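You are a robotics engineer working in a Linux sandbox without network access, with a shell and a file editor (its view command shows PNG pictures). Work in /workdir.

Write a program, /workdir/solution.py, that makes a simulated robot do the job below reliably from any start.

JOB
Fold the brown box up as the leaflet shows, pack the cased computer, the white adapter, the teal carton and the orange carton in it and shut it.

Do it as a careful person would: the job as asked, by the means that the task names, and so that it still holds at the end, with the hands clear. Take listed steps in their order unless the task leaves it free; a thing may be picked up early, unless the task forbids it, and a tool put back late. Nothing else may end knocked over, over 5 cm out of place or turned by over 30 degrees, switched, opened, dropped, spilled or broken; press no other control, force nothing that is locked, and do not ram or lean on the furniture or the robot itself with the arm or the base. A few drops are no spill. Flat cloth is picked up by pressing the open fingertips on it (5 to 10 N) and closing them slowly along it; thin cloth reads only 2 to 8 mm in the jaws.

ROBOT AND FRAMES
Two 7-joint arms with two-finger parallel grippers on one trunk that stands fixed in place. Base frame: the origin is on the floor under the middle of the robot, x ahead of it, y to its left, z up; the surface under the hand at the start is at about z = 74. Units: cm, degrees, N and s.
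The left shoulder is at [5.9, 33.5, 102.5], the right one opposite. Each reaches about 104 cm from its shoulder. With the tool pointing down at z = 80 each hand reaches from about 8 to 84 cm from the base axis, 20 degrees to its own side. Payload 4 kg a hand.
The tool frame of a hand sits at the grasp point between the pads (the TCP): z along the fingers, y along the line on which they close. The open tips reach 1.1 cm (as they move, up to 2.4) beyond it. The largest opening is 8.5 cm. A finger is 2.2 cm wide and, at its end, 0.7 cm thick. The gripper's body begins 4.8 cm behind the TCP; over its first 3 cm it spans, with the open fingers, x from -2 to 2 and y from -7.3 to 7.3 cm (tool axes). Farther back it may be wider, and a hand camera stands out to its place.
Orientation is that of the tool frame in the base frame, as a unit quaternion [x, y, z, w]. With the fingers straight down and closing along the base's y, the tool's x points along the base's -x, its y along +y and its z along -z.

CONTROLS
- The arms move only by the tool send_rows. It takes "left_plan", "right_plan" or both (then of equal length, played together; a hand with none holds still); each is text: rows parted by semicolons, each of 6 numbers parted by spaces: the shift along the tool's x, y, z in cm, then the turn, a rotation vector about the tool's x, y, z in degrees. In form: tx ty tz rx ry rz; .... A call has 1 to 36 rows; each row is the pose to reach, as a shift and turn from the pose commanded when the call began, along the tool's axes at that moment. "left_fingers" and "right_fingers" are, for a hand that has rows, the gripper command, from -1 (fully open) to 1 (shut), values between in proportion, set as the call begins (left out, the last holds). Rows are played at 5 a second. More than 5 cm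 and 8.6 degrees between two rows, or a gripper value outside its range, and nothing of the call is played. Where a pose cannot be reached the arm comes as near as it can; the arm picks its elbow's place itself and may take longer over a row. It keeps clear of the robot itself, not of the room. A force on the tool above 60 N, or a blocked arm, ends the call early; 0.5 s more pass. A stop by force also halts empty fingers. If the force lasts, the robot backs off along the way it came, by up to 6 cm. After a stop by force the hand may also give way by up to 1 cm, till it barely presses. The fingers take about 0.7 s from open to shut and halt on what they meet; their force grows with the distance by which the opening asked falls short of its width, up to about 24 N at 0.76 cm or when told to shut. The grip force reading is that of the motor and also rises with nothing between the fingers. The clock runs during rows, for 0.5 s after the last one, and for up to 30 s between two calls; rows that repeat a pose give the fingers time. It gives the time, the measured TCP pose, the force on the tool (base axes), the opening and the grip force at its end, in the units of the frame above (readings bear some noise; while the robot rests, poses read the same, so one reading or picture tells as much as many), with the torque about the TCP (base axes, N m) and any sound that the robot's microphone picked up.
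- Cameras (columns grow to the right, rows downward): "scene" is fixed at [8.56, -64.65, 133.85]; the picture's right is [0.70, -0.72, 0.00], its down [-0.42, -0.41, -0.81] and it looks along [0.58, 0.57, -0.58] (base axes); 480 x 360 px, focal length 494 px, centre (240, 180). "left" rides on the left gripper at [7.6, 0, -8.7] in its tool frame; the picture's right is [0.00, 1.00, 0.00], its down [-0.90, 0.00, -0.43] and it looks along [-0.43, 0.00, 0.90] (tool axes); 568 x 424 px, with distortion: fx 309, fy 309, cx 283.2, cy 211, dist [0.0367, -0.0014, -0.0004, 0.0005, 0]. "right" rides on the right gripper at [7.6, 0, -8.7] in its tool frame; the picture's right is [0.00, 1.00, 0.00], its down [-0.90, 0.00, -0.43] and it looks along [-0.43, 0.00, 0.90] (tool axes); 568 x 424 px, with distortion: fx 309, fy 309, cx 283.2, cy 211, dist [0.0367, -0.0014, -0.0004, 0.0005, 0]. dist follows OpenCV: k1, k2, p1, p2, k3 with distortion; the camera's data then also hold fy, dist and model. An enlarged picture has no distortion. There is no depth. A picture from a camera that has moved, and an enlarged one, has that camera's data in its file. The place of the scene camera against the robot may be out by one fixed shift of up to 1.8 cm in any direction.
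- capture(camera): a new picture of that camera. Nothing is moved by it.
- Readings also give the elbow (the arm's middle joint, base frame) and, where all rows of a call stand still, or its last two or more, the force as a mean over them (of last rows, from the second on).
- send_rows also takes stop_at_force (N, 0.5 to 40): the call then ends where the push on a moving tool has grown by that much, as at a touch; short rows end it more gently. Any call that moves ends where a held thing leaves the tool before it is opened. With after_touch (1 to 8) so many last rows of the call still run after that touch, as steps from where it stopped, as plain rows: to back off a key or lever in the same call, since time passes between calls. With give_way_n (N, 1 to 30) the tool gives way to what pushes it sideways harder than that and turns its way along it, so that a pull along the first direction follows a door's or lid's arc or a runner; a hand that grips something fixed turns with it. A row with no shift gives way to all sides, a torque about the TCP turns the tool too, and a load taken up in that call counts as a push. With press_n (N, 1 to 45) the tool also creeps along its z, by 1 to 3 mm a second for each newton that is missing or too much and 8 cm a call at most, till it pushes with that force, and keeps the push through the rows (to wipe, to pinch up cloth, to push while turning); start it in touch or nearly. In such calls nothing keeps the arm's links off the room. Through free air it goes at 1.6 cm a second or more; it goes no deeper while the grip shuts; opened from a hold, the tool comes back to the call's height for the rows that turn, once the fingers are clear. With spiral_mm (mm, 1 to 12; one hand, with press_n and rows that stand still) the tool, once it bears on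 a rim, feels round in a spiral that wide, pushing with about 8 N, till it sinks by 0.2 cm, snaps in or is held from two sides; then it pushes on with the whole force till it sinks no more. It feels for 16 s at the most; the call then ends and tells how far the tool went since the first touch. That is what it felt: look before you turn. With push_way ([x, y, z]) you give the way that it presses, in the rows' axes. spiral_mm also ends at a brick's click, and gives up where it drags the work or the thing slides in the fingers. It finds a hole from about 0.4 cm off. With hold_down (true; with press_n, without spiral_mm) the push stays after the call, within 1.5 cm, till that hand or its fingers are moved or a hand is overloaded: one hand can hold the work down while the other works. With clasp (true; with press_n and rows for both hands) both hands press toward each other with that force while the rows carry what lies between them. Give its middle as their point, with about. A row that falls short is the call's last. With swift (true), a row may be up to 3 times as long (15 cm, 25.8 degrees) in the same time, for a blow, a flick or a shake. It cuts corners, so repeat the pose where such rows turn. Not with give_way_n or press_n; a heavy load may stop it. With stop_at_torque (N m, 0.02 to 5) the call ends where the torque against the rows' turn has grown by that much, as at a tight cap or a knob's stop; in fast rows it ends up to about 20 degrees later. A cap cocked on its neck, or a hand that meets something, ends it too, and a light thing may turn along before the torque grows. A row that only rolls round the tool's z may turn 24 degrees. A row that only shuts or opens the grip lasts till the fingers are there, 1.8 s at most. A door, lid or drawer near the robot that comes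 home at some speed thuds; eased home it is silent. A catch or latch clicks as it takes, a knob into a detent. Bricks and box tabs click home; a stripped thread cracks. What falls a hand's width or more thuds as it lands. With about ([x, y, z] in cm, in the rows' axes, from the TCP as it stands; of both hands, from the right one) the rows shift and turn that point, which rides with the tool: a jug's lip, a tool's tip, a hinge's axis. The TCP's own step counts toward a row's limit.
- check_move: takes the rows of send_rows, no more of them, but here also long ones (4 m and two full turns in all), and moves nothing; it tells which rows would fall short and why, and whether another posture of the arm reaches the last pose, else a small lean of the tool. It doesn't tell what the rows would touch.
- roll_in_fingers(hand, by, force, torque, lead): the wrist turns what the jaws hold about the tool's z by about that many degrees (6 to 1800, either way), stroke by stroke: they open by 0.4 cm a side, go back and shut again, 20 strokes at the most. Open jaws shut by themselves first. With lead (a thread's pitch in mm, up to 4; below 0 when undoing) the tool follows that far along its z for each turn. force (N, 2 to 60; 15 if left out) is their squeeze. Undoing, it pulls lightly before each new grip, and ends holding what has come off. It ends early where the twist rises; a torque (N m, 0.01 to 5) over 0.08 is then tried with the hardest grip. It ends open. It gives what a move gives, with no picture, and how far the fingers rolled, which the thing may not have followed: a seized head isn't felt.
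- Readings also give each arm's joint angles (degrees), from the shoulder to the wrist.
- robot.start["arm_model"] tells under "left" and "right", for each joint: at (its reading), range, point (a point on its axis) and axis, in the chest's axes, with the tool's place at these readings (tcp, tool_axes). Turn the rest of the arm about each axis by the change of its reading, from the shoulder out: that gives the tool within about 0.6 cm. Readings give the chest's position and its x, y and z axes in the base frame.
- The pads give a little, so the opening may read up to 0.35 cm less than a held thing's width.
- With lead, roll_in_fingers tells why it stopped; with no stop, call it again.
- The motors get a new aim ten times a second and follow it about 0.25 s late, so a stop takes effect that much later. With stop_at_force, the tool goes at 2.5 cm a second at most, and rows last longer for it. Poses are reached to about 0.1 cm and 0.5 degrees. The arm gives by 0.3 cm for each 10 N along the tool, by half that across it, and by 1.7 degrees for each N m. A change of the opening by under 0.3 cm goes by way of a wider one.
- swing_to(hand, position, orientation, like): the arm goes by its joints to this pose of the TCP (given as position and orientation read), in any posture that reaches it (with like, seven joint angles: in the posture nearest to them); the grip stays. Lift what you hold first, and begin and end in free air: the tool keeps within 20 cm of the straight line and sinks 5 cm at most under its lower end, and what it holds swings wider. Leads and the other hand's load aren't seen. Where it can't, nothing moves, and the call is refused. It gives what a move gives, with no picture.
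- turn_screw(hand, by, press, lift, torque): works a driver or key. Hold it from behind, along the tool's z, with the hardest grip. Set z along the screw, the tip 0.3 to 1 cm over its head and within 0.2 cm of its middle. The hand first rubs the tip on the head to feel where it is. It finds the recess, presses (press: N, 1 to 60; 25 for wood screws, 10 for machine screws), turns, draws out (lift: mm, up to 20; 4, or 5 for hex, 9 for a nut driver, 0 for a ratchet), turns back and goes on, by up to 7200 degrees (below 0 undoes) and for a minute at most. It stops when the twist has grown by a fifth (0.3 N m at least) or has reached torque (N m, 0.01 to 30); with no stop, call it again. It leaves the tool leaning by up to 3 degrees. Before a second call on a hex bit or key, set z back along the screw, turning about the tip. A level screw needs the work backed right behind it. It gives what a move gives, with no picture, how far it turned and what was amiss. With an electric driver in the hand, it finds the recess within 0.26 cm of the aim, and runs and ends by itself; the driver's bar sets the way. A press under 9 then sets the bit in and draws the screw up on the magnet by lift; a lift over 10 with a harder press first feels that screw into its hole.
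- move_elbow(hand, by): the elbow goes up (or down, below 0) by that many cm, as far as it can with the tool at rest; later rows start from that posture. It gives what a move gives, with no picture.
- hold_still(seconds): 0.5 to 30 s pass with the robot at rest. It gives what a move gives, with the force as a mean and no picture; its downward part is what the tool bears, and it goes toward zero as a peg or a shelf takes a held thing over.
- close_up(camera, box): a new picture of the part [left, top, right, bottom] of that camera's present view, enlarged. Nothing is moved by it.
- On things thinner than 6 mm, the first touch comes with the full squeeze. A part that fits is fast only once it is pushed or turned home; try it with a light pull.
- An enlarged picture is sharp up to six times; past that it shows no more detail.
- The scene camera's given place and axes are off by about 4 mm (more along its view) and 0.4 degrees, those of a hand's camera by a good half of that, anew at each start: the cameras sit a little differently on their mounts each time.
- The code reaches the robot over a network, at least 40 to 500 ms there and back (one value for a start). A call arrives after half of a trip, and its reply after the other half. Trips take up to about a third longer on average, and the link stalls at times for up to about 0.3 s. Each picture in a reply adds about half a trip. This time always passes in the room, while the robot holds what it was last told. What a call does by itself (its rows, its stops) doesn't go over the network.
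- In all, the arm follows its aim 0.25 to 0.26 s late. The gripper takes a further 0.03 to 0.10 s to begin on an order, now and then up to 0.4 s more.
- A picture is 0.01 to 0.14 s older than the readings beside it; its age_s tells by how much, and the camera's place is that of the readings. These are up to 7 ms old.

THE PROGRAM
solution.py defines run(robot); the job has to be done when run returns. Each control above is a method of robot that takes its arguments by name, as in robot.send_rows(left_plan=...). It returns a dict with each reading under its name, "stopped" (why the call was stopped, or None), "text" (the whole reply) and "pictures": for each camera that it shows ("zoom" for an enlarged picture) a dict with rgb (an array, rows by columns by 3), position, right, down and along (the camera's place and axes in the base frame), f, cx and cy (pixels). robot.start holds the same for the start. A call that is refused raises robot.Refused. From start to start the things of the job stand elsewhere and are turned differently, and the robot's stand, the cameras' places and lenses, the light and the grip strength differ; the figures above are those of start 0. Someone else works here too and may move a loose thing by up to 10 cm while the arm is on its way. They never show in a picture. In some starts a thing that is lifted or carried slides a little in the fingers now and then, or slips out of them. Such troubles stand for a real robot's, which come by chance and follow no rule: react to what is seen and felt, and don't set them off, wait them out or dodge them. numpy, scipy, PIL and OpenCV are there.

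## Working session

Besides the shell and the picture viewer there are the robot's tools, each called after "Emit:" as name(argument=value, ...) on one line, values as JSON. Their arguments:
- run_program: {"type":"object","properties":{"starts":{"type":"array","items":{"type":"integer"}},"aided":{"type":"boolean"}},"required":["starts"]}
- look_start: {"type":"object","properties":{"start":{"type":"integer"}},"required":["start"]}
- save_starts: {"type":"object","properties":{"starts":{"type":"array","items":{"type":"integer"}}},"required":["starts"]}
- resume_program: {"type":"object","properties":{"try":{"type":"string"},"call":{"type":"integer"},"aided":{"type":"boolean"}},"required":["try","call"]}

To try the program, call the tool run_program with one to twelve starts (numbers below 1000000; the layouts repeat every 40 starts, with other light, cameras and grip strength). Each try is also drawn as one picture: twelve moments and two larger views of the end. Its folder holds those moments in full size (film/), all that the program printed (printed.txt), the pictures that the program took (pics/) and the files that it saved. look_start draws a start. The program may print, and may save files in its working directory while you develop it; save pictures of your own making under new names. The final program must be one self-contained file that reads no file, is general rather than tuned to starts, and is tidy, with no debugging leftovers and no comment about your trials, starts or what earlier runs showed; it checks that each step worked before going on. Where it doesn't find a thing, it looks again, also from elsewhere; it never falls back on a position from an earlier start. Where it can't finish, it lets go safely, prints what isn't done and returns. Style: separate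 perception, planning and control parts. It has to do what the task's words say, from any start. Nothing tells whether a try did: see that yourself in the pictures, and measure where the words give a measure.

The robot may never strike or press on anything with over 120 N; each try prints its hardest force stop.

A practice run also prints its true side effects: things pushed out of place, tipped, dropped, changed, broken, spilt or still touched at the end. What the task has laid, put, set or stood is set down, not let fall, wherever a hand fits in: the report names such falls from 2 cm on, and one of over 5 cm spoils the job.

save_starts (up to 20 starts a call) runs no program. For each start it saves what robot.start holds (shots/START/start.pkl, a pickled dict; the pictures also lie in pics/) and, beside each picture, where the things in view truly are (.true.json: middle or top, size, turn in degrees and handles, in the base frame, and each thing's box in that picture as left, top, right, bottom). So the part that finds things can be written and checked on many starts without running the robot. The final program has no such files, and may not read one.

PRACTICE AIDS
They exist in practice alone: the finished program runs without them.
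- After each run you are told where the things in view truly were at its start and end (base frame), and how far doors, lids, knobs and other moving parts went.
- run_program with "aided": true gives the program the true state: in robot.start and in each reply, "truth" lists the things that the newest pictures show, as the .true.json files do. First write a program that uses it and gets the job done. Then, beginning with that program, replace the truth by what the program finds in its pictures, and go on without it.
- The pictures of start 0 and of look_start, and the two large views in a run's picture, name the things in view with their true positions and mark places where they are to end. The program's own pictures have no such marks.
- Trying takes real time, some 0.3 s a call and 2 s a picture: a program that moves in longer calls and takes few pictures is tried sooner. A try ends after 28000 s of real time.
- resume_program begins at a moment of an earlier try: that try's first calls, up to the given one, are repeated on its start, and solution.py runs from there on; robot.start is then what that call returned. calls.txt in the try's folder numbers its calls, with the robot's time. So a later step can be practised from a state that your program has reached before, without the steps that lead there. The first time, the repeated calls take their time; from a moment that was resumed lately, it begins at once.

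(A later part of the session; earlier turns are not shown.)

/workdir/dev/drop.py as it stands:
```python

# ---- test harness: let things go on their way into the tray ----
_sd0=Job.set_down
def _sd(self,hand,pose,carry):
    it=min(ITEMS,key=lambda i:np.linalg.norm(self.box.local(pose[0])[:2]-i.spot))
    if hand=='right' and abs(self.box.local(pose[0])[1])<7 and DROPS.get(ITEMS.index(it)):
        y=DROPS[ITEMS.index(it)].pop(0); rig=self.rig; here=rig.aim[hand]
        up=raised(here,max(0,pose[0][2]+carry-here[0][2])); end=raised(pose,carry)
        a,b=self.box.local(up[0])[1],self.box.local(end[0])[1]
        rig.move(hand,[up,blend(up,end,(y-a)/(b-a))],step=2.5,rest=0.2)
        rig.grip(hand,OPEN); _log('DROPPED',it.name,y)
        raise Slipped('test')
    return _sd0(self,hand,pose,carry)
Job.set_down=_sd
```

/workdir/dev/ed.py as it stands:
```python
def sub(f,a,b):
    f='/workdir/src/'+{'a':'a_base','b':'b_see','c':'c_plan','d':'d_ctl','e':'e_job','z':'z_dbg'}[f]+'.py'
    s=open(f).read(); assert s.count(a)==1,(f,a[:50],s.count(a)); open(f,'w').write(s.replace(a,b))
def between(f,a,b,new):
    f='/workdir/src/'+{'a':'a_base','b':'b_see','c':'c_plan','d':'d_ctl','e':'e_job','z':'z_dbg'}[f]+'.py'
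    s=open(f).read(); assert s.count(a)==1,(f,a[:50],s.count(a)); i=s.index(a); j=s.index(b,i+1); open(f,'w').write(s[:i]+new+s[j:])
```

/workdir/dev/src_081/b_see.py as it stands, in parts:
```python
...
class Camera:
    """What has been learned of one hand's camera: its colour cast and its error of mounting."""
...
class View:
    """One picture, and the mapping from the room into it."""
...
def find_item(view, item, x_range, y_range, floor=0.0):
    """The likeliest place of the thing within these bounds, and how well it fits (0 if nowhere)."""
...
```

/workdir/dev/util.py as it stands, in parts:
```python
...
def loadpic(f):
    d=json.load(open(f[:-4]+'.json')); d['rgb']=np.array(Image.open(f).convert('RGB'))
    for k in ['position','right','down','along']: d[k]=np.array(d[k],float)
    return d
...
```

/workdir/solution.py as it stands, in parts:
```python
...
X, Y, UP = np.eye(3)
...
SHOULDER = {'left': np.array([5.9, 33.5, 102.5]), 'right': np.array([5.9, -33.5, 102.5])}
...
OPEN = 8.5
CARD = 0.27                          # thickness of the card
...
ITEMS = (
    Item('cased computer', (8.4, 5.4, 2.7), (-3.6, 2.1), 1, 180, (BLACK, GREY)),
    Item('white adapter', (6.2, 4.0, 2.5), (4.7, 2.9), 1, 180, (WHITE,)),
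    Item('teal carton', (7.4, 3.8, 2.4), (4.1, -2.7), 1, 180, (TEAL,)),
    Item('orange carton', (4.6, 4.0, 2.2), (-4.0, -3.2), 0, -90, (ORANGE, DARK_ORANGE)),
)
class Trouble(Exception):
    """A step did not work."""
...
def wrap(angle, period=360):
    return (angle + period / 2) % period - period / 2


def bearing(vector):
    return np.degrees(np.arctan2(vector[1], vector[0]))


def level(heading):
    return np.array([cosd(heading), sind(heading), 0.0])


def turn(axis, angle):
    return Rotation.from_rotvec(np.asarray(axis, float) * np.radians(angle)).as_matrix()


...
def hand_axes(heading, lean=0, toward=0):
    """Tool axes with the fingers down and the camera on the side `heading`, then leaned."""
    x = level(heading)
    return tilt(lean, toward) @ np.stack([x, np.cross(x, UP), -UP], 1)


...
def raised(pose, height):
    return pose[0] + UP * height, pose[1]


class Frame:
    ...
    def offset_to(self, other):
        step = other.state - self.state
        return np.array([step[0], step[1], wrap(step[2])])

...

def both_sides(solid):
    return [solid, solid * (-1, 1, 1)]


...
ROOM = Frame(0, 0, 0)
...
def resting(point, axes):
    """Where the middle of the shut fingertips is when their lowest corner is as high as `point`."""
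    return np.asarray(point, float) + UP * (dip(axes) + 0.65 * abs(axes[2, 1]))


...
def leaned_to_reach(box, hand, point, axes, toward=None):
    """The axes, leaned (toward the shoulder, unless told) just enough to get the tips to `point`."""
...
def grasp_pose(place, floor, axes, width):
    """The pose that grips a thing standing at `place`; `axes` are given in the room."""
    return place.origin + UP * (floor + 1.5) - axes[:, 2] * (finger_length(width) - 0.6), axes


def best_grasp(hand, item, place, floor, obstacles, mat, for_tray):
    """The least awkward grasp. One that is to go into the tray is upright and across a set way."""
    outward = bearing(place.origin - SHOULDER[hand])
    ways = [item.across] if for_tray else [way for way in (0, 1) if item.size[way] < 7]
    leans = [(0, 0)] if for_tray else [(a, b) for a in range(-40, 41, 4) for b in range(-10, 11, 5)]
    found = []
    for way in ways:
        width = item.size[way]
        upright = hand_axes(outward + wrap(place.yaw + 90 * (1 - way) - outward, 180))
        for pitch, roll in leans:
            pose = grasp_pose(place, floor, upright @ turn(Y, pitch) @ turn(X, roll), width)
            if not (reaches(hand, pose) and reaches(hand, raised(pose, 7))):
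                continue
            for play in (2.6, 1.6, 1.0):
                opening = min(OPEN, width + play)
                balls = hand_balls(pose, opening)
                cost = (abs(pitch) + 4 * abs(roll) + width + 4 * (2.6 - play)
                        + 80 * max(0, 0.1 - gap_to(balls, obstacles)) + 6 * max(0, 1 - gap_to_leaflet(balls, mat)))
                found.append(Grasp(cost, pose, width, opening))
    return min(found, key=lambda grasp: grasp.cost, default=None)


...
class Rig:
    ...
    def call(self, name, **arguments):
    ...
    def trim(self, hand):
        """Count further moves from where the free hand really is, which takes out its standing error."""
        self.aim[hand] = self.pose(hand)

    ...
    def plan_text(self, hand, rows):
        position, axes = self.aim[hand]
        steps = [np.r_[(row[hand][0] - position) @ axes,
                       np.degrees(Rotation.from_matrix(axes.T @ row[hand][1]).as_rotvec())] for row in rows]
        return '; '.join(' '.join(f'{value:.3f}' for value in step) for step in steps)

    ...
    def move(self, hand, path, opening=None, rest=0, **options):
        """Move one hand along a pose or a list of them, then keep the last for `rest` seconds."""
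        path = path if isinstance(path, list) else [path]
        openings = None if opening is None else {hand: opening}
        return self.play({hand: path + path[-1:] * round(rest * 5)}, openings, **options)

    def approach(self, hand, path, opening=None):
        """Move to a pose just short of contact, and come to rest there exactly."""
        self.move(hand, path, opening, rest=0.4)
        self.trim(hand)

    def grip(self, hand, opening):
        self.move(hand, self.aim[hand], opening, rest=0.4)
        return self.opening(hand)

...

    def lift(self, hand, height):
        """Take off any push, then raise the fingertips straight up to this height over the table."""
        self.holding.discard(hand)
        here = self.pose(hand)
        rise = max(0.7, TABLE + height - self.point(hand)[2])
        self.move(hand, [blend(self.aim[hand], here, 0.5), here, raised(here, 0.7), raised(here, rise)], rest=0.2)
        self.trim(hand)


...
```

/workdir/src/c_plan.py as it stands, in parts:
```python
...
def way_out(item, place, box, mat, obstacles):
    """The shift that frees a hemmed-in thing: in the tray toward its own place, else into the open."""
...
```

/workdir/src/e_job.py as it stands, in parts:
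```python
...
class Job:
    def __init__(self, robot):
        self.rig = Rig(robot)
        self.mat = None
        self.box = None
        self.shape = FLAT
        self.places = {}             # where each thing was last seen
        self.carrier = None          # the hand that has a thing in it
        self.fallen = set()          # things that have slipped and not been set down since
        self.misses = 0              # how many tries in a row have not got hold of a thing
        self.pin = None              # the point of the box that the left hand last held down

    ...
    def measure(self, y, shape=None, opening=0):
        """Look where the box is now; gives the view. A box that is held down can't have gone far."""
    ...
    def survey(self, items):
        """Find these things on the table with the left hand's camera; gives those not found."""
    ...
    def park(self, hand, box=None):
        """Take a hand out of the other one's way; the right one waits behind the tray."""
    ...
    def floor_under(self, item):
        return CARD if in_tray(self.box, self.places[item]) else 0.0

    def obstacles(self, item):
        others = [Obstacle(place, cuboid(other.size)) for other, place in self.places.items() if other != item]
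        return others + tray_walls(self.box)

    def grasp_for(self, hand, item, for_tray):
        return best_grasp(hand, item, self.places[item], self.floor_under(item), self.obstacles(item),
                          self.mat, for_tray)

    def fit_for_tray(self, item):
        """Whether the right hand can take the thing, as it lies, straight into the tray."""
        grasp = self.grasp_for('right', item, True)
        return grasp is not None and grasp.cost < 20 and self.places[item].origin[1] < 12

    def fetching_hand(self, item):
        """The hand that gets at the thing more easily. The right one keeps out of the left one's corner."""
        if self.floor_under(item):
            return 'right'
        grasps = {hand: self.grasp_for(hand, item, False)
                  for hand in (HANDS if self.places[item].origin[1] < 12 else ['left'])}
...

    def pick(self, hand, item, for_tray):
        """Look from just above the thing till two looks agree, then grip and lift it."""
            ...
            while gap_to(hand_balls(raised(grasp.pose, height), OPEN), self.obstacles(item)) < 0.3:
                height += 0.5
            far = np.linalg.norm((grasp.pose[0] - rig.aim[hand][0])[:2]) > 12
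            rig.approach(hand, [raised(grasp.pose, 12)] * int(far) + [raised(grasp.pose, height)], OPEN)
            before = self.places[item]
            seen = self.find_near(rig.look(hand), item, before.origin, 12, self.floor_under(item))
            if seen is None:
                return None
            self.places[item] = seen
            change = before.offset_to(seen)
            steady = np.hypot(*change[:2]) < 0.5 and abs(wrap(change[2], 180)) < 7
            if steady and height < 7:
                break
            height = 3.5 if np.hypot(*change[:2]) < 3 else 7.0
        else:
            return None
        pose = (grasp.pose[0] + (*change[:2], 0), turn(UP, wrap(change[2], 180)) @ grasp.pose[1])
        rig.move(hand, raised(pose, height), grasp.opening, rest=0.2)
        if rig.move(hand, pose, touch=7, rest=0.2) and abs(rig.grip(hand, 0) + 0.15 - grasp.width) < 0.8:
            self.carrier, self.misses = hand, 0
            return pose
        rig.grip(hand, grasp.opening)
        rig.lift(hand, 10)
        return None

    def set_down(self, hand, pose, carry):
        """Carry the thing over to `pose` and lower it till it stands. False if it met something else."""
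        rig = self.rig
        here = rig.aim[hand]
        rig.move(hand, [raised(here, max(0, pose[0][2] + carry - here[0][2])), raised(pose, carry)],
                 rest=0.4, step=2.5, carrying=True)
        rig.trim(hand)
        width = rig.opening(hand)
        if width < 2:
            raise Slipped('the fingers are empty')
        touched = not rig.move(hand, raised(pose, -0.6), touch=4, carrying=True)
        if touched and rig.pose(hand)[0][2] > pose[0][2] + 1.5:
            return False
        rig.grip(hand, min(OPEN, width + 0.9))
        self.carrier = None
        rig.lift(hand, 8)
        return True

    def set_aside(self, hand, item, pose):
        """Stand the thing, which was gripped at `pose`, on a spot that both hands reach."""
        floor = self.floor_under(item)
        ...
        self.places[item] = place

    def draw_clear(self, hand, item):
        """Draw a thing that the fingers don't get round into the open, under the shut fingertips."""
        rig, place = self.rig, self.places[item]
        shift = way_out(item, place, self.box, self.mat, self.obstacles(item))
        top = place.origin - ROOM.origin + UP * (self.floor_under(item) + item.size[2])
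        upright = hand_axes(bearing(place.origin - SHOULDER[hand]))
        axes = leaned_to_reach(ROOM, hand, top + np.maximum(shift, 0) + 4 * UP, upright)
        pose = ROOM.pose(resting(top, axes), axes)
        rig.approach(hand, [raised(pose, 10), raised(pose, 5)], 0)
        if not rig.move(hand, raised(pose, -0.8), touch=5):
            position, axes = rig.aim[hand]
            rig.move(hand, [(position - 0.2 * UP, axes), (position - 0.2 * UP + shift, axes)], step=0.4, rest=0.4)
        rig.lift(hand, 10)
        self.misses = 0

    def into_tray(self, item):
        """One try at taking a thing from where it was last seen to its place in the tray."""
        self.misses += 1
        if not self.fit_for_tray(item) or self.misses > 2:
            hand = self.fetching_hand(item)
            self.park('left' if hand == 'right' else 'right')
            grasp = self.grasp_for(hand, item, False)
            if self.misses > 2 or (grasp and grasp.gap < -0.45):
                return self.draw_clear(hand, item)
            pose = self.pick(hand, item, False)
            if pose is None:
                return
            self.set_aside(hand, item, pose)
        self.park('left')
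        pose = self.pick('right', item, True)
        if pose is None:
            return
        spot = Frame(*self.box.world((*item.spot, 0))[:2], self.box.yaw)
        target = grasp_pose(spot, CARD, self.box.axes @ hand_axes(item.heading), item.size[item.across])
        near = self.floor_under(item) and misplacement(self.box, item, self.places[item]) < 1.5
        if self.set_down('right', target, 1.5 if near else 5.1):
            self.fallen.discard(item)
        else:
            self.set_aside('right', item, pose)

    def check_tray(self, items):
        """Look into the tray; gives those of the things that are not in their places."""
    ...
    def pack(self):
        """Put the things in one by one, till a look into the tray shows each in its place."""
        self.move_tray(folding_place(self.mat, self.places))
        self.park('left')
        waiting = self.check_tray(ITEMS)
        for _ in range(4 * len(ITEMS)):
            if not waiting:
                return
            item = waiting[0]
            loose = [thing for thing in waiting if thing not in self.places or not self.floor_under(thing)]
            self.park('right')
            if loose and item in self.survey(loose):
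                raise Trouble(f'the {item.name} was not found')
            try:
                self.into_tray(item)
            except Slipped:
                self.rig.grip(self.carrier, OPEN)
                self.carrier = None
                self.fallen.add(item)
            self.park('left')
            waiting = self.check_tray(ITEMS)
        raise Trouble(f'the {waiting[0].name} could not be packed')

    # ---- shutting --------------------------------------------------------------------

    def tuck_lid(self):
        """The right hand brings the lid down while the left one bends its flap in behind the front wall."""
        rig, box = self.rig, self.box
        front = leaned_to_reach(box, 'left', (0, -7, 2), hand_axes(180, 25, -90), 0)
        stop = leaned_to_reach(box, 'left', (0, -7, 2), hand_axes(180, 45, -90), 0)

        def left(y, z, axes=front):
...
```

```bash
cd /workdir && sed -n '186,236p;240,284p;288,308p' runs/082_start100/trace.txt | grep -v "park\|follow_box\|view_box\|survey L\|computer\|adapter\|orange\|unwind" | sed 's/into_tray\.//; s/F\[[^]]*\] o8.50//' | cut -c1-130
```

```text
426 t1025 pack._sd R [2.9 -9.8 6.2] F[0 0 -1] o3.79 teal[51.6,-7.1,80.6]72t0
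427 t1027 _sd.grip R [2.8 -9.8 6.2]  teal[52.4,-6.4,77.4]71t44
DROPPED teal carton -10.0
428 t1029 pack.grip R [2.8 -9.8 6.1]  
    find_item teal carton none
    find_item teal carton 0.67 53.07 -7.49 83.60 ERR 0.67 -1.09 12.60
436 t1050 pick.approach R [1.5 -9.4 7.8]  
    find_item teal carton 0.51 52.40 -6.31 68.40 ERR 0.00 0.09 -2.60
438 t1054 pick.approach R [2.1 -10.6 4.1]  
    find_item teal carton 0.55 52.11 -9.50 72.40 ERR -0.29 -3.10 1.40
    find_item teal carton none
    find_item teal carton 0.67 53.00 -7.48 83.20 ERR 0.60 -1.08 12.20
447 t1078 pick.approach R [1.7 -9.4 7.9]  
    find_item teal carton 0.52 52.88 -6.38 76.00 ERR 0.48 0.02 5.00
449 t1080 pick.approach R [1.6 -10.6 4.3]  
    find_item teal carton 0.54 52.38 -6.20 68.40 ERR -0.02 0.20 -2.60
451 t1083 pick.approach R [2.1 -10.8 4.2]  
    find_item teal carton 0.58 52.13 -9.42 75.60 ERR -0.27 -3.02 4.60
    find_item teal carton none
    find_item teal carton 0.66 52.97 -7.44 86.00 ERR 0.57 -1.04 15.00
460 t1104 draw_clear.approach L [1.5 -9.7 7.3] F[0 0 0] o0.00 
    find_item teal carton none
    find_item teal carton 0.66 52.93 -7.07 82.40 ERR 0.63 -0.97 12.40
471 t1132 pick.approach R [1.5 -10.1 8. ]  
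    find_item teal carton 0.53 52.39 -7.73 78.40 ERR 0.09 -1.63 8.40
473 t1135 pick.approach R [2. -9.2 4.3]  
    find_item teal carton 0.53 52.43 -8.25 75.20 ERR 0.13 -2.15 5.20
    find_item teal carton none
    find_item teal carton 0.67 52.87 -7.14 82.00 ERR 0.57 -1.04 12.00
482 t1157 pick.approach R [1.8 -10. 7.7]  
    find_item teal carton 0.51 52.48 -7.64 75.60 ERR 0.18 -1.54 5.60
484 t1160 pick.approach R [2.1 -9.3 4.3]  
    find_item teal carton 0.55 52.33 -8.29 78.40 ERR 0.03 -2.19 8.40
    find_item teal carton none
    find_item teal carton 0.68 52.95 -7.15 82.40 ERR 0.65 -1.05 12.40
493 t1183 draw_clear.approach L [1.5 -9.7 7.6] F[0 0 -1] o0.00 
    find_item teal carton none
    find_item teal carton 0.66 52.68 -6.52 80.00 ERR 0.58 -1.02 10.00
504 t1212 pick.approach R [1.8 -10.2 7.9]  
    find_item teal carton 0.54 52.65 -5.47 74.80 ERR 0.55 0.03 4.80
506 t1215 pick.approach R [1.8 -11.5 4.2]  
    find_item teal carton 0.54 52.25 -5.26 67.60 ERR 0.15 0.24 -2.40
508 t1218 pick.approach R [2.2 -11.7 4.3]  
    find_item teal carton 0.54 52.20 -5.29 67.60 ERR 0.10 0.21 -2.40
510 t1220 pack.pick R [2.3 -11.8 4.2] F[0 0 0] o6.45 
511 t1222 pack.pick R [2.4 -11.8 0.7] F[0 0 0] o6.45 
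512 t1224 pick.grip R [2.4 -11.8 0.7] F[0 0 0] o3.80 teal[52.0,-5.4,77.1]68t36
```

```bash
cd /workdir && python3 - <<'EOF'
exec(open('dev/ed.py').read())
sub('d','''    def lift(self, hand, height):''','''    def slide(self, hand, shift, force):
        """Move the fingertips by `shift`, while they keep pressing on whatever they touch."""
        position, axes = self.aim[hand]
        rows = self.rows({hand: [(position, axes)] * 6 + [(position + shift, axes)]}, 0.3)
        self.call('send_rows', **{hand + '_plan': self.plan_text(hand, rows[:36])}, press_n=force)
        self.trim(hand)

    def lift(self, hand, height):''')
sub('e','''            position, axes = rig.aim[hand]
            rig.move(hand, [(position - 0.2 * UP, axes), (position - 0.2 * UP + shift, axes)], step=0.4, rest=0.4)
''','''            rig.slide(hand, shift, 7)
''')
between('e','''        waiting = self.check_tray(ITEMS)
        for _ in range(4 * len(ITEMS)):''','''    # ---- shutting''','''        for tries_left in range(6 * len(ITEMS), -1, -1):
            waiting = self.check_tray(ITEMS)
            if not waiting:
                return
            item = waiting[0]
            if not tries_left:
                raise Trouble(f'the {item.name} could not be packed')
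            loose = [thing for thing in waiting if thing not in self.places or not self.floor_under(thing)]
            self.park('right')
            if loose and item in self.survey(loose):
                raise Trouble(f'the {item.name} was not found')
            try:
                self.into_tray(item)
            except Slipped:
                self.rig.grip(self.carrier, OPEN)
                self.carrier = None
                self.fallen.add(item)
            self.park('left')

''')
EOF
sed -n '/    def pack(self)/,/def tuck_lid/p' src/e_job.py
python3 mk.py resume 068_start100 pack pack && echo "DROPS={0:[-9.3],1:[-6.2],2:[-10.0,-6.0],3:[-6.0]}" >> solution.py && cat dev/drop.py >> solution.py
```

```text
    def pack(self):
        """Put the things in one by one, till a look into the tray shows each in its place."""
        self.move_tray(folding_place(self.mat, self.places))
        self.park('left')
        for tries_left in range(6 * len(ITEMS), -1, -1):
            waiting = self.check_tray(ITEMS)
            if not waiting:
                return
            item = waiting[0]
            if not tries_left:
                raise Trouble(f'the {item.name} could not be packed')
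            loose = [thing for thing in waiting if thing not in self.places or not self.floor_under(thing)]
            self.park('right')
            if loose and item in self.survey(loose):
                raise Trouble(f'the {item.name} was not found')
            try:
                self.into_tray(item)
            except Slipped:
                self.rig.grip(self.carrier, OPEN)
                self.carrier = None
                self.fallen.add(item)
            self.park('left')

    # ---- shutting --------------------------------------------------------------------

    def tuck_lid(self):
068_start100 call 283
1862 lines
```

Emit:
resume_program(try="068_start100", call=283, aided=true)

```text
start 100: the program ran to its end; ended at 1510 s after 354 calls; force stops 0; side effects: teal carton was let fall 3 cm into its place; picture: runs/083_start100/film.png
truly, at the start (base frame, cm): brown box middle [51.5, -9.8, 74.1], turned -180.0 degrees; cased computer middle [43.3, 36.2, 75.3], turned 173.0 degrees; brown box inside top [51.5, -9.9, 74.3], turned -180.0 degrees; white adapter middle [50.7, 23.5, 75.2], turned -89.0 degrees; teal carton middle [67.4, 22.8, 75.2], turned 113.0 degrees; orange carton middle [52.9, 11.9, 75.1], turned -20.0 degrees; brown box right front ear middle [39.7, -0.2, 74.1], turned to 0.0 degrees (shut 90.0, open 0.0); brown box right side middle [39.8, -9.8, 74.1], turned to 0.0 degrees (shut 90.0, open 0.0); brown box front wall middle [51.4, -0.3, 74.1], turned to -0.0 degrees (shut 90.0, open 0.0); brown box wall top middle [51.4, 2.1, 74.1], turned to -0.0 degrees (shut 90.0, open 0.0); brown box inner wall middle [51.4, 4.4, 74.1], turned to 0.0 degrees (shut 90.0, open 0.0); brown box right back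 ear middle [39.8, -19.2, 74.1], turned to 0.0 degrees (shut 90.0, open 0.0); brown box back wall middle [51.5, -19.3, 74.1], turned to -0.0 degrees (shut 90.0, open 0.0); brown box right lid wing middle [40.8, -28.5, 74.1], turned to 0.0 degrees (shut 90.0, open 0.0); brown box left front ear middle [63.1, -0.1, 74.1], turned to 0.0 degrees (shut 90.0, open 0.0); brown box left side middle [63.2, -9.7, 74.1], turned to 0.0 degrees (shut 90.0, open 0.0)
truly, at the end (base frame, cm): brown box middle [52.9, -18.8, 74.1], turned -178.0 degrees; cased computer middle [56.5, -20.9, 75.6], turned -178.0 degrees; brown box inside top [52.9, -19.0, 74.3], turned -178.0 degrees; white adapter middle [48.2, -21.9, 75.5], turned 2.0 degrees; teal carton middle [47.1, -16.5, 76.2], turned 12.0 degrees; orange carton middle [52.9, 11.9, 75.1], turned -20.0 degrees; brown box right lid wing middle [44.3, -34.3, 82.4], turned to 89.7 degrees (shut 90.0, open 0.0); brown box lid flap middle [53.7, -39.8, 87.3], turned to 51.1 degrees (shut 90.0, open 0.0); brown box lid middle [53.5, -34.7, 81.1], turned to 7.1 degrees (shut 90.0, open 0.0); brown box wall top middle [52.6, -11.7, 78.3], turned to 81.3 degrees (shut 90.0, open 0.0); brown box right side middle [43.2, -19.2, 76.2], turned to 88.7 degrees (shut 90.0, open 0.0); brown box right back ear middle [45.8, -26.4, 76.2], turned to 83.2 degrees (shut 90.0, open 0.0); brown box inner wall middle [52.6, -12.1, 76.3], turned to 97.6 degrees (shut 90.0, open 0.0); brown box left lid wing middle [62.5, -33.6, 82.4], turned to 96.4 degrees (shut 90.0, open 0.0); brown box front wall middle [52.6, -11.4, 76.2], turned to 89.3 degrees (shut 90.0, open 0.0); brown box back wall middle [53.3, -27.9, 75.3], turned to 34.7 degrees (shut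 90.0, open 0.0)
truly, parts that move: brown box right front ear turns from 90 (shut) to 0 (open) degrees: 0 at the start, 0 to 89.5 on the way, 89.5 at the end; brown box right side turns from 90 (shut) to 0 (open) degrees: 0 at the start, 0 to 88.8 on the way, 88.7 at the end; brown box front wall turns from 90 (shut) to 0 (open) degrees: -0 at the start, -0 to 89.5 on the way, 89.3 at the end; brown box wall top turns from 90 (shut) to 0 (open) degrees: -0 at the start, -0 to 81.5 on the way, 81.3 at the end; brown box inner wall turns from 90 (shut) to 0 (open) degrees: 0 at the start, 0 to 99.1 on the way, 97.6 at the end; brown box right back ear turns from 90 (shut) to 0 (open) degrees: 0 at the start, 0 to 83.9 on the way, 83.2 at the end; brown box back wall turns from 90 (shut) to 0 (open) degrees: -0 at the start, -0 to 39.2 on the way, 34.7 at the end; brown box right lid wing turns from 90 (shut) to 0 (open) degrees: 0 at the start, 0 to 89.7 on the way, 89.7 at the end
Stopped: the teal carton could not be packed. Not done: pack the four things, shut the lid.
```

```bash
cd /workdir; cp dev/solution_081.py solution.py; grep "DROPPED\|draw_clear\|TROUBLE\|pick.grip\|_sd.grip\|set_down.grip" runs/083_start100/trace.txt | grep -v "approach" | sed 's/|stopped in row [0-9]* ([a-z]* hand): the force on the tool changed by as much as was asked.*\(along as the t[a-z ]*\|measured one\.\?\)/|TOUCH/; s/into_tray\.//; s/pack\.//' | cut -c1-150 | head -70; ls runs/083_start100/pics | grep png | tail -8
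```

```text
308 t751 pick.grip L [10.8 -53.3 0.7] F[0 0 2] o5.40 
311 t760 _sd.set_down.grip L [2.1 -14.1 0.7] F[0 0 0] o6.32 
320 t778 pick.grip R [2.4 -14.3 0.5] F[0 0 0] o5.38 comp[52.0,-2.6,75.4]173t0
323 t785 _sd.grip R [0.6 -9.2 5.9] F[0 0 0] o8.49 
DROPPED cased computer -9.3
338 t818 pick.grip R [-1.4 -15.8 0.7] F[0 0 0] o5.40 
341 t826 _sd.set_down.grip R [-3.6 2.3 1. ] F[0 0 0] o6.32 
356 t857 pick.grip L [4.4 -41.5 0.8] F[0 0 0] o3.99 
359 t865 _sd.set_down.grip L [2.1 -14. 0.7] F[0 0 0] o4.87 
368 t884 pick.grip R [1.8 -14. 0.6] F[0 0 0] o3.98 
370 t889 _sd.grip R [3.4 -6.1 5.9] F[0 0 0] o8.50 adap[50.1,-14.8,77.4]89t90
DROPPED white adapter -6.2
406 t977 draw_clear R [3.7 -2.3 6.6] F[-1 0 0] o0.01 |TOUCH
407 t983 draw_clear.slide R [4.7 2.8 3.7] F[0 0 0] o0.01 adap[49.4,-16.0,75.5]95t180
408 t985 draw_clear.lift R [4.7 2.8 10. ] F[1 0 0] o0.01 
422 t1015 pick.grip R [5.3 -2.3 1.2] F[0 0 0] o3.99 
425 t1025 _sd.set_down.grip R [4.8 3. 1.2] F[0 0 0] o4.88 
440 t1056 pick.grip L [-12.3 -41. 0.8] F[0 0 0] o3.80 teal[67.7,22.9,75.2]113t0
443 t1066 _sd.set_down.grip L [2.1 -14. 0.8] F[0 0 0] o4.67 
452 t1086 pick.grip R [1.9 -14.3 0.8] F[0 0 1] o3.81 teal[53.1,-3.7,75.2]113t0
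454 t1091 _sd.grip R [2.7 -10.1 6.1] F[0 0 0] o8.50 teal[52.6,-7.3,77.4]69t43
DROPPED teal carton -10.0
482 t1159 draw_clear L [1.5 -9.5 6.6] F[1 -1 0] o0.00 |TOUCH[52.5,-6.4,77.1]70t35
483 t1164 draw_clear.slide L [1.6 -13.2 2.5] F[0 3 4] o0.00 teal[52.3,-6.0,75.2]70t0
484 t1166 draw_clear.lift L [1.6 -13.4 9.6] F[0 0 -1] o0.00 
498 t1195 pick.grip R [2.4 -12.3 0.7] F[0 0 0] o3.81 
500 t1200 _sd.grip R [3.5 -5.9 6.2] F[0 0 0] o8.50 teal[51.7,-14.2,76.2]10t90
DROPPED teal carton -6.0
514 t1230 draw_clear R [2.6 -3.4 4.2] F[1 0 1] o0.00 |TOUCH
515 t1234 draw_clear.slide R [4. -2.8 4.1] F[-1 0 8] o0.00 teal[50.2,-14.8,76.2]10t90
516 t1236 draw_clear.lift R [4.2 -2.8 9.8] F[0 0 0] o0.00 
525 t1257 draw_clear R [2.6 -3.4 4.2] F[1 -1 1] o0.00 |TOUCH
526 t1260 draw_clear.slide R [3.7 -2.9 4.2] F[-3 -1 7] o0.00 teal[49.1,-15.3,76.2]10t90
527 t1262 draw_clear.lift R [4. -2.9 9.5] F[0 0 0] o0.00 
536 t1282 draw_clear R [2.5 -3.3 4.1] F[1 0 0] o0.02 |TOUCH
537 t1285 draw_clear.slide R [3.8 -2.7 4.2] F[-3 -1 6] o0.02 box[54.1,-18.3,74.1]180t0 comp[57.6,-20.5,75.6]-180t180 adap[49.2,-21.2,75.5]0t180 teal[4
538 t1287 draw_clear.lift R [4. -2.5 9.7] F[0 0 0] o0.02 
547 t1308 draw_clear R [2.1 -3.5 4.1] F[0 0 1] o0.00 |TOUCH
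548 t1311 draw_clear.slide R [3.7 -2.7 4.2] F[-3 -2 7] o0.00 box[53.6,-18.5,74.1]-179t0 comp[57.2,-20.7,75.6]-179t180 adap[48.8,-21.5,75.5]1t180 teal[
549 t1313 draw_clear.lift R [4. -2.7 9.6] F[-1 1 0] o0.00 
558 t1333 draw_clear R [1.6 -3.8 4.1] F[0 1 1] o0.00 |TOUCH
559 t1337 draw_clear.slide R [3.9 -2.8 4.1] F[-3 -1 7] o0.00 box[52.9,-18.8,74.1]-178t0 comp[56.6,-20.9,75.6]-178t180 adap[48.2,-21.9,75.5]2t180 teal[
560 t1339 draw_clear.lift R [4.2 -2.7 9.6] F[0 0 0] o0.00 
569 t1358 draw_clear R [0.6 -4.2 2. ] F[-1 0 0] o0.00 
570 t1361 draw_clear.lift R [0.6 -3.9 10.2] F[0 0 0] o0.00 
579 t1382 draw_clear R [0.7 -4. 1.8] F[1 -1 0] o0.00 
580 t1384 draw_clear.lift R [0.6 -3.9 9.9] F[0 0 0] o0.00 
589 t1403 draw_clear R [0.6 -4.2 1.8] F[0 -1 0] o0.00 
590 t1406 draw_clear.lift R [0.6 -4.4 10.4] F[1 0 1] o0.00 
599 t1425 draw_clear R [0.9 -4.1 1.9] F[0 0 0] o0.01 
600 t1428 draw_clear.lift R [0.8 -4. 10.1] F[1 1 0] o0.01 
609 t1448 draw_clear R [0.7 -4.3 1.7] F[0 0 0] o0.00 
610 t1450 draw_clear.lift R [0.7 -4.4 10.1] F[0 1 0] o0.00 
619 t1472 draw_clear R [0.6 -4.2 1.9] F[0 0 -1] o0.01 
620 t1474 draw_clear.lift R [0.4 -4.2 10.1] F[1 0 0] o0.01 
629 t1493 draw_clear R [0.8 -4.1 1.9] F[0 -1 0] o0.00 
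630 t1495 draw_clear.lift R [0.8 -4.1 10. ] F[1 1 0] o0.00 
TROUBLE the teal carton could not be packed
658_left.png
665_right.png
668_left.png
676_right.png
679_left.png
686_right.png
689_left.png
696_right.png
```

```bash
cd /workdir && cat > /tmp/p.py <<'EOF'
import sys,pickle,base64,glob,os,time; sys.path.insert(0,'/workdir/dev')
from util import *
exec(open('/workdir/src/a_base.py').read()+open('/workdir/src/b_see.py').read())
np.set_printoptions(precision=1,suppress=True,linewidth=200)
d=pickle.loads(base64.b64decode(open('/workdir/runs/068_start100/state_pack.txt').read().split()[1]))
fs=sorted(glob.glob('/workdir/runs/083_start100/pics/*.png'))
print(len(fs),[os.path.basename(f)[:-4] for f in fs][:100])
print(os.listdir('/workdir/runs/083_start100/pics')[:6])
EOF
python3 /tmp/p.py; grep -n "look" runs/083_start100/trace.txt | head -3; sed -n '/DROPPED white/,/draw_clear/p' runs/083_start100/trace.txt | grep -v "park\|computer\|teal\|orange\|follow_box" | cut -c1-140
```

```text
79 ['335_left', '343_left', '346_right', '350_left', '353_left', '355_left', '366_right', '368_right', '378_right', '381_left', '384_right', '387_right', '397_right', '400_left', '403_left', '405_left', '416_right', '418_right', '427_right', '431_left', '433_left', '435_left', '438_right', '441_right', '444_left', '446_left', '448_left', '452_right', '455_right', '458_left', '466_right', '469_left', '473_right', '475_right', '485_right', '488_left', '491_left', '493_left', '504_right', '506_right', '515_right', '518_left', '521_right', '525_right', '528_left', '531_right', '534_right', '537_left', '545_right', '549_left', '552_right', '554_right', '563_right', '566_left', '568_left', '570_left', '578_right', '582_left', '590_right', '593_left', '601_right', '604_left', '613_right', '616_left',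 '624_right', '627_left', '634_right', '637_left', '645_right', '648_left', '655_right', '658_left', '665_right', '668_left', '676_right', '679_left', '686_right', '689_left', '696_right']
['627_left.png', '438_right.json', '493_left.png', '458_left.png', '658_left.png', '549_left.json']
6:286 t698 move_tray.measure_front.look  adap[50.7,23.5,75.2]-89t0 oran[52.9,11.9,75.1]-20t0
69:333 t808 into_tray.pick.look  LFE90
153:397 t954 into_tray.pick.look  RFE90
DROPPED white adapter -6.2
371 t890 pack.grip R [3.4 -6.1 5.9] F[0 0 0] o8.50 
373 t895 check_tray.measure.view_box R [4.6 2.2 17.5] F[0 -1 0] o8.50 
    find_item white adapter 0.29 49.61 -12.61 120.00 ERR -0.49 2.19 31.00
376 t902 pack.survey L [11.6 -39.9 34.8] F[0 0 0] o8.48 Q[31 -12 1 116 23 48 -42] 
    find_item white adapter 0.35 77.12 16.71 244.00 ERR 27.02 31.51 -25.00
378 t908 pack.survey L [2.8 -48.1 34.7] F[-1 0 0] o8.48 Q[28 -4 20 109 9 40 -12] 
    find_item white adapter 0.37 86.08 -11.38 116.40 ERR 35.98 3.42 27.40
380 t912 pack.survey L [17.4 -31.6 34.8] F[1 0 0] o8.48 Q[36 -10 -17 114 29 57 -64] 
    find_item white adapter 0.37 51.17 -15.71 270.00 ERR 1.07 -0.91 1.00
382 t917 pack.survey L [1.3 -52. 26.3] F[0 0 1] o8.48 
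383 t921 into_tray.pick.approach R [-31.6 -7.3 7.1] F[1 0 2] o8.50 
    find_item white adapter 0.30 78.75 -9.43 270.40 ERR 28.65 5.37 1.40
386 t928 check_tray.measure.view_box R [4.5 2. 17.7] F[0 -1 0] o8.50 
    find_item white adapter 0.29 49.69 -12.46 115.60 ERR -0.41 2.34 26.60
389 t934 pack.survey L [11.7 -39.7 34.8] F[0 0 0] o8.48 Q[27 -12 -3 116 22 47 -41] 
    find_item white adapter 0.31 80.48 21.20 65.20 ERR 30.38 36.00 -23.80
391 t941 pack.survey L [2.8 -47.8 34.8] F[0 0 0] o8.48 Q[24 -4 16 109 8 40 -12] 
    find_item white adapter 0.32 80.52 21.35 240.00 ERR 30.42 36.15 -29.00
393 t945 pack.survey L [17.7 -31.6 34.7] F[1 0 0] o8.48 Q[32 -10 -20 114 28 56 -64] 
    find_item white adapter 0.39 50.94 -15.72 286.40 ERR 0.84 -0.92 17.40
395 t949 pack.survey L [1.4 -52.1 26.3] F[1 0 -1] o8.48 
396 t954 into_tray.pick.approach R [3.9 -2. 7.9] F[-1 0 0] o8.50 
397 t954 into_tray.pick.look  RFE90
    find_item white adapter 0.39 51.25 -15.93 180.80 ERR 1.15 -1.13 -88.20
399 t961 check_tray.measure.view_box R [4.4 1.8 17.9] F[0 0 0] o8.50 
    find_item white adapter 0.26 50.52 -13.38 38.80 ERR 0.42 1.42 -50.20
402 t967 pack.survey L [11.7 -39.8 34.8] F[0 0 0] o8.48 Q[25 -12 -4 116 22 47 -40] 
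404 t973 pack.survey L [1.5 -52.2 26.4] F[0 0 0] o8.48 
405 t975 into_tray.draw_clear.approach R [3.8 -2.4 7.8] F[0 0 0] o0.01 
```

```bash
cd /workdir && cat > /tmp/p.py <<'EOF'
import sys,pickle,base64,glob,os,time; sys.path.insert(0,'/workdir/dev')
os.environ['OMP_NUM_THREADS']='1'
from util import *
exec(open('/workdir/src/a_base.py').read()+open('/workdir/src/b_see.py').read())
np.set_printoptions(precision=1,suppress=True,linewidth=200)
d=pickle.loads(base64.b64decode(open('/workdir/runs/068_start100/state_pack.txt').read().split()[1]))
def view(n):
    c=Camera(); h=n.split('_')[1]; c.gain,c.mount=np.float32(d['cam'][h][0]),np.array(d['cam'][h][1])
    return View(loadpic(f'/workdir/runs/083_start100/pics/{n}.png'),c)
def postures(it):
    a,b,c=it.size; return [it,it._replace(size=(a,c,b)),it._replace(size=(b,c,a))]
C=[('427_right',1,(50.1,-14.8),.27,'end'),('441_right',1,(50.1,-14.8),.27,'end'),('452_right',1,(50.1,-14.8),.27,'end'),('435_left',1,(50.1,-14.8),.27,'end'),
('578_right',2,(51.7,-14.2),.27,'side'),('590_right',2,(50.2,-14.8),.27,'side'),('601_right',2,(49.1,-15.3),.27,'side'),('696_right',2,(47.1,-16.5),.27,'side'),('582_left',2,(51.7,-14.2),.27,'side'),
('466_right',1,(49.4,-16),.27,'flat'),('473_right',1,(49.4,-16),.27,'flat'),('521_right',2,(52.6,-7.3),0,'lean'),('515_right',2,(52.6,-7.3),0,'lean'),('545_right',2,(52.3,-6),0,'flat'),('552_right',2,(52.3,-6),0,'flat'),('384_right',0,(55.7,-1.3),0,'flat'),('378_right',0,(55.7,-1.3),0,'flat'),('696_right',0,(56.5,-20.9),.27,'flat')]
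def one(c):
    n,i,p,fl,k=c; v=view(n); s=f'{n} {i} {k}: '
    for q in postures(ITEMS[i]):
        r=find_item(v,q,p[0]+np.array([-8,8]),p[1]+np.array([-8,8]),fl)
        s+=f' {r.score:.2f} {r.frame.state-(*p,0) if r.frame else ""} |'
    return s
from multiprocessing import Pool
for s in Pool(2).map(one,C): print(s)
EOF
python3 /tmp/p.py; P=runs/083_start100/pics; python3 dev/mont.py /tmp/m.png 4 0.55 $P/427_right.png $P/452_right.png $P/578_right.png $P/696_right.png
```

```text
427_right 1 end:  0.34 [-0.9  0.6  2.4] | 0.45 [-0.9  0.5  3.2] | 0.84 [0.2 0.1 0.4] |
441_right 1 end:  0.33 [-0.9  0.5  3.2] | 0.49 [-0.9  0.5  2. ] | 0.84 [ 0.2  0.1 -0.4] |
452_right 1 end:  0.39 [  1.1  -1.1 179.6] | 0.33 [ 1.2 -1.  -0.4] | 0.60 [0.1 0.2 0. ] |
435_left 1 end:  0.37 [  1.   -0.7 270.8] | 0.37 [ 1.6 -1.2  4.4] | 0.71 [-0.1  0.1 -1.6] |
578_right 2 side:  0.43 [-1.4  0.2  6.4] | 0.80 [-1.3 -0.6 10.4] | 0.60 [  0.4  -1.1 190. ] |
590_right 2 side:  0.43 [-1.2 -0.9 12. ] | 0.80 [-1.1 -0.7  9.6] | 0.64 [-1.9 -1.5  9.2] |
601_right 2 side:  0.42 [-0.6 -0.7 12.4] | 0.80 [-0.5 -0.3 10.4] | 0.64 [ -1.2  -1.2 189.6] |
696_right 2 side:  0.41 [-0.1  0.9 12.4] | 0.80 [ 0.3  0.1 11.6] | 0.65 [ -0.5  -0.8 190. ] |
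582_left 2 side:  0.51 [-1.1 -1.   5.6] | 0.75 [-1.3 -0.5  6.4] | 0.65 [ -0.3   2.8 181.2] |
466_right 1 flat:  0.87 [ 0.1  0.  94.8] | 0.61 [-0.3 -0.3 95.2] | 0.44 [ 0.8 -1.7 26.4] |
473_right 1 flat:  0.77 [ 0.1  0.1 94.4] | 0.46 [-0.5  1.  96.4] | 0.43 [-0.3  2.1 95.6] |
521_right 2 lean:  0.54 [ 0.6 -0.  73.6] | 0.56 [ 1.  -0.8 71.6] | 0.61 [ 0.6  0.1 74.4] |
515_right 2 lean:  0.43 [-0.4 -0.4 69.6] | 0.38 [ 0.1 -1.1 54.8] | 0.59 [ -0.6  -3.1 158. ] |
545_right 2 flat:  0.67 [ 0.2  0.2 69.6] | 0.56 [ 0.6 -0.8 70. ] | 0.61 [ 0.2 -3.5 66.4] |
552_right 2 flat:  0.69 [ 0.2  0.2 70.4] | 0.55 [ 0.9  0.8 68.8] | 0.60 [ 1.4  3.3 71.6] |
384_right 0 flat:  0.77 [ 0.6 -0.8  1.6] | 0.24 [ 2.2 -0.4 25.2] | 0.62 [ 3.3 -0.8  1.2] |
378_right 0 flat:  0.82 [ 0.5 -0.8  1.2] | 0.37 [  0.1  -2.8 148.8] | 0.41 [-2.1 -4.7 85.6] |
696_right 0 flat:  0.74 [0.2 0.1 2.4] | 0.58 [-0.   1.3  2.8] | 0.42 [ -1.3  -0.7 182.8] |
```

View /tmp/m.png

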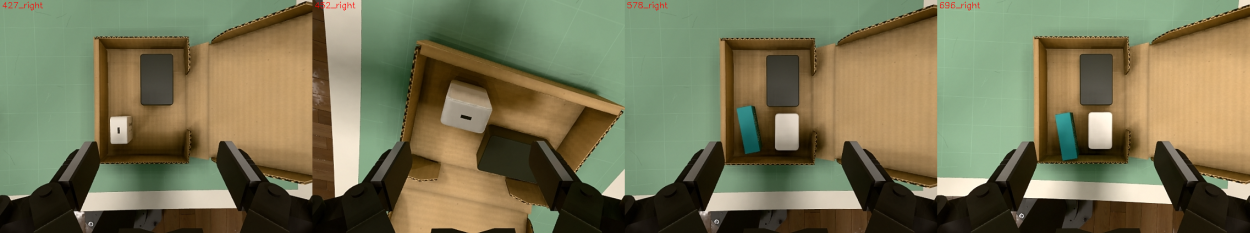

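```bash
cd /workdir && python3 - <<'EOF'
exec(open('dev/ed.py').read())
sub('a','''def both_sides(solid):''','''def standing(item):
    """The thing as it would stand on its side and on its end."""
    long, wide, high = item.size
    return [item._replace(size=size) for size in ((long, high, wide), (wide, high, long))]


def both_sides(solid):''')
sub('c','''    found = []
    for way in ways:''','''    foot = floor + max(0, item.size[2] - 2.8)             # a tall thing is gripped near its top
    found = []
    for way in ways:''')
sub('c','pose = grasp_pose(place, floor, upright @ turn(Y, pitch)','pose = grasp_pose(place, foot, upright @ turn(Y, pitch)')
sub('e',"        self.misses = 0              # how many tries in a row have not got hold of a thing\n",
        "        self.vain_looks = 0          # close looks at a thing that have not yet led to a hold on it\n")
sub('e','''            self.places[item] = seen
            change = before.offset_to(seen)''','''            self.places[item] = seen
            self.vain_looks += 1
            change = before.offset_to(seen)''')
sub('e',"self.carrier, self.misses = hand, 0","self.carrier, self.vain_looks = hand, 0")
sub('e',"        if width < 2:\n","        if width < 1.5:\n")
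between('e','    def draw_clear(self, hand, item):','''        self.park('left')
        pose = self.pick('right', item, True)''','''    def draw_clear(self, hand, item):
        """Draw a thing that the fingers don't get round into the open, under the shut fingertips."""
        rig, place = self.rig, self.places[item]
        shift = way_out(item, place, self.box, self.mat, self.obstacles(item))
        top = place.origin - ROOM.origin + UP * (self.floor_under(item) + item.size[2])
        upright = hand_axes(bearing(place.origin - SHOULDER[hand]))
        axes = leaned_to_reach(ROOM, hand, top + np.maximum(shift, 0) + 4 * UP, upright)
        pose = ROOM.pose(resting(top, axes), axes)
        rig.approach(hand, [raised(pose, 10), raised(pose, 5)], 0)
        if not rig.move(hand, raised(pose, -0.8), touch=5):
            rig.slide(hand, shift, 7)
        rig.lift(hand, 12)
        self.vain_looks = 0

    def tip_over(self, hand, item):
        """Push a thing that stands on its side or end near its top, so that it lies flat again."""
        place = self.places[item]
        way = level(place.yaw + 90)
        way *= np.copysign(1, way @ way_out(item, place, self.box, self.mat, self.obstacles(item)))
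        outward = bearing(place.origin - SHOULDER[hand])
        axes = hand_axes(outward + wrap(bearing(way) - outward, 180))

        def at(along, up):
            return ROOM.pose(place.origin - ROOM.origin + way * along + UP * (item.size[2] + up), axes)

        self.rig.move(hand, [at(0, 3), at(-3.6, 3)], 0, rest=0.4)
        self.rig.move(hand, [at(-3.6, -0.9), at(1.2, -0.9)], step=0.4)
        self.rig.lift(hand, 12)

    def into_tray(self, item):
        """One try at getting a thing from where it was last seen to its place in the tray, or nearer to that."""
        flat, stuck = item in ITEMS, self.vain_looks > 4
        if stuck or not flat or not self.fit_for_tray(item):
            hand = self.fetching_hand(item)
            self.park('left' if hand == 'right' else 'right')
            grasp = self.grasp_for(hand, item, False)
            if stuck or (grasp and grasp.gap < -0.45):
                return self.draw_clear(hand, item)
            pose = self.pick(hand, item, False)
            if pose is None:
                return
            self.set_aside(hand, item, pose)
            if not flat:
                return self.tip_over(hand, item)
''')
sub('e','''    def pack(self):''','''    def locate(self, item, waiting):
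        """Bring the places of the waiting things up to date; gives this one in the posture that it has."""
        if item in self.fallen:
            view = self.measure(-3, opening=OPEN)
            bounds = self.box.origin[0] + np.array([-11, 11]), self.box.origin[1] + np.array([-8, 20])
            seen = {posture: find_item(view, posture, *bounds, CARD / 2) for posture in [item] + standing(item)}
            posture = max(seen, key=lambda posture: seen[posture].score)
            if posture != item and seen[posture].score > 0.68:
                self.places.pop(item, None)
                self.places[posture] = seen[posture].frame
                return posture
        loose = [thing for thing in waiting if thing not in self.places or not self.floor_under(thing)]
        self.park('right')
        if loose and item in self.survey(loose):
            raise Trouble(f'the {item.name} was not found')
        return item

    def pack(self):''')
between('e','''            loose = [thing for thing in waiting if thing not in self.places or not self.floor_under(thing)]
            self.park('right')
            if loose and item in self.survey(loose):
                raise Trouble(f'the {item.name} was not found')
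            try:''','''    # ---- shutting''','''            try:
                self.into_tray(self.locate(item, waiting))
            except Slipped:
                self.rig.grip(self.carrier, OPEN)
                self.carrier = None
                self.fallen.add(item)
            self.places = {thing: place for thing, place in self.places.items() if thing in ITEMS}
            self.park('left')

''')
EOF
sed -n '/    def locate(self/,/def tuck_lid/p' src/e_job.py
python3 mk.py resume 068_start100 pack pack && echo "DROPS={0:[-6.0],1:[-6.2],2:[-6.0],3:[-6.3]}" >> solution.py && cat dev/drop.py >> solution.py
```

```text
    def locate(self, item, waiting):
        """Bring the places of the waiting things up to date; gives this one in the posture that it has."""
        if item in self.fallen:
            view = self.measure(-3, opening=OPEN)
            bounds = self.box.origin[0] + np.array([-11, 11]), self.box.origin[1] + np.array([-8, 20])
            seen = {posture: find_item(view, posture, *bounds, CARD / 2) for posture in [item] + standing(item)}
            posture = max(seen, key=lambda posture: seen[posture].score)
            if posture != item and seen[posture].score > 0.68:
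                self.places.pop(item, None)
                self.places[posture] = seen[posture].frame
                return posture
        loose = [thing for thing in waiting if thing not in self.places or not self.floor_under(thing)]
        self.park('right')
        if loose and item in self.survey(loose):
            raise Trouble(f'the {item.name} was not found')
        return item

    def pack(self):
        """Put the things in one by one, till a look into the tray shows each in its place."""
        self.move_tray(folding_place(self.mat, self.places))
        self.park('left')
        for tries_left in range(6 * len(ITEMS), -1, -1):
            waiting = self.check_tray(ITEMS)
            if not waiting:
                return
            item = waiting[0]
            if not tries_left:
                raise Trouble(f'the {item.name} could not be packed')
            try:
                self.into_tray(self.locate(item, waiting))
            except Slipped:
                self.rig.grip(self.carrier, OPEN)
                self.carrier = None
                self.fallen.add(item)
            self.places = {thing: place for thing, place in self.places.items() if thing in ITEMS}
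            self.park('left')

    # ---- shutting --------------------------------------------------------------------

    def tuck_lid(self):
068_start100 call 283
1901 lines
```

Emit:
resume_program(try="068_start100", call=283, aided=true)

```text
start 100: the program ran to its end; ended at 1772 s after 462 calls; force stops 0; side effects: none; picture: runs/084_start100/film.png
truly, at the start (base frame, cm): brown box middle [51.5, -9.8, 74.1], turned -180.0 degrees; cased computer middle [43.3, 36.2, 75.3], turned 173.0 degrees; brown box inside top [51.5, -9.9, 74.3], turned -180.0 degrees; white adapter middle [50.7, 23.5, 75.2], turned -89.0 degrees; teal carton middle [67.4, 22.8, 75.2], turned 113.0 degrees; orange carton middle [52.9, 11.9, 75.1], turned -20.0 degrees; brown box right front ear middle [39.7, -0.2, 74.1], turned to 0.0 degrees (shut 90.0, open 0.0); brown box right side middle [39.8, -9.8, 74.1], turned to 0.0 degrees (shut 90.0, open 0.0); brown box front wall middle [51.4, -0.3, 74.1], turned to -0.0 degrees (shut 90.0, open 0.0); brown box wall top middle [51.4, 2.1, 74.1], turned to -0.0 degrees (shut 90.0, open 0.0); brown box inner wall middle [51.4, 4.4, 74.1], turned to 0.0 degrees (shut 90.0, open 0.0); brown box right back ear middle [39.8, -19.2, 74.1], turned to 0.0 degrees (shut 90.0, open 0.0); brown box back wall middle [51.5, -19.3, 74.1], turned to -0.0 degrees (shut 90.0, open 0.0); brown box right lid wing middle [40.8, -28.5, 74.1], turned to 0.0 degrees (shut 90.0, open 0.0); brown box left front ear middle [63.1, -0.1, 74.1], turned to 0.0 degrees (shut 90.0, open 0.0); brown box left side middle [63.2, -9.7, 74.1], turned to 0.0 degrees (shut 90.0, open 0.0)
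truly, at the end (base frame, cm): brown box middle [54.3, -17.0, 74.1], turned -180.0 degrees; cased computer middle [51.5, 0.3, 76.7], turned -170.0 degrees; brown box inside top [54.3, -17.2, 74.3], turned -180.0 degrees; white adapter middle [50.7, 23.5, 75.2], turned -89.0 degrees; orange carton middle [52.9, 11.9, 75.1], turned -20.0 degrees; brown box right lid wing middle [45.1, -31.8, 82.8], turned to 89.7 degrees (shut 90.0, open 0.0); brown box lid flap middle [54.3, -37.4, 87.9], turned to 51.1 degrees (shut 90.0, open 0.0); brown box lid middle [54.3, -32.6, 81.5], turned to 6.1 degrees (shut 90.0, open 0.0); brown box wall top middle [54.3, -9.9, 78.3], turned to 81.4 degrees (shut 90.0, open 0.0); brown box right side middle [44.6, -17.0, 76.2], turned to 88.7 degrees (shut 90.0, open 0.0); brown box right back ear middle [46.9, -24.4, 76.2], turned to 83.7 degrees (shut 90.0, open 0.0); brown box left lid wing middle [63.3, -31.7, 82.8], turned to 96.4 degrees (shut 90.0, open 0.0); brown box inner wall middle [54.3, -10.3, 76.3], turned to 97.5 degrees (shut 90.0, open 0.0); brown box back wall middle [54.3, -26.1, 75.4], turned to 38.1 degrees (shut 90.0, open 0.0); brown box front wall middle [54.3, -9.6, 76.2], turned to 89.3 degrees (shut 90.0, open 0.0); brown box left back ear middle [61.7, -24.2, 76.2], turned to 86.0 degrees (shut 90.0, open 0.0)
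truly, parts that move: brown box right front ear turns from 90 (shut) to 0 (open) degrees: 0 at the start, 0 to 0 on the way, 0 at the end; brown box right side turns from 90 (shut) to 0 (open) degrees: 0 at the start, 0 to 88.8 on the way, 88.7 at the end; brown box front wall turns from 90 (shut) to 0 (open) degrees: -0 at the start, -0 to 89.5 on the way, 89.3 at the end; brown box wall top turns from 90 (shut) to 0 (open) degrees: -0 at the start, -0 to 81.5 on the way, 81.4 at the end; brown box inner wall turns from 90 (shut) to 0 (open) degrees: 0 at the start, 0 to 99.1 on the way, 97.5 at the end; brown box right back ear turns from 90 (shut) to 0 (open) degrees: 0 at the start, 0 to 83.9 on the way, 83.7 at the end; brown box back wall turns from 90 (shut) to 0 (open) degrees: -0 at the start, -0 to 39.2 on the way, 38.1 at the end; brown box right lid wing turns from 90 (shut) to 0 (open) degrees: 0 at the start, 0 to 89.7 on the way, 89.7 at the end
Stopped: the cased computer could not be packed. Not done: pack the four things, shut the lid.
```

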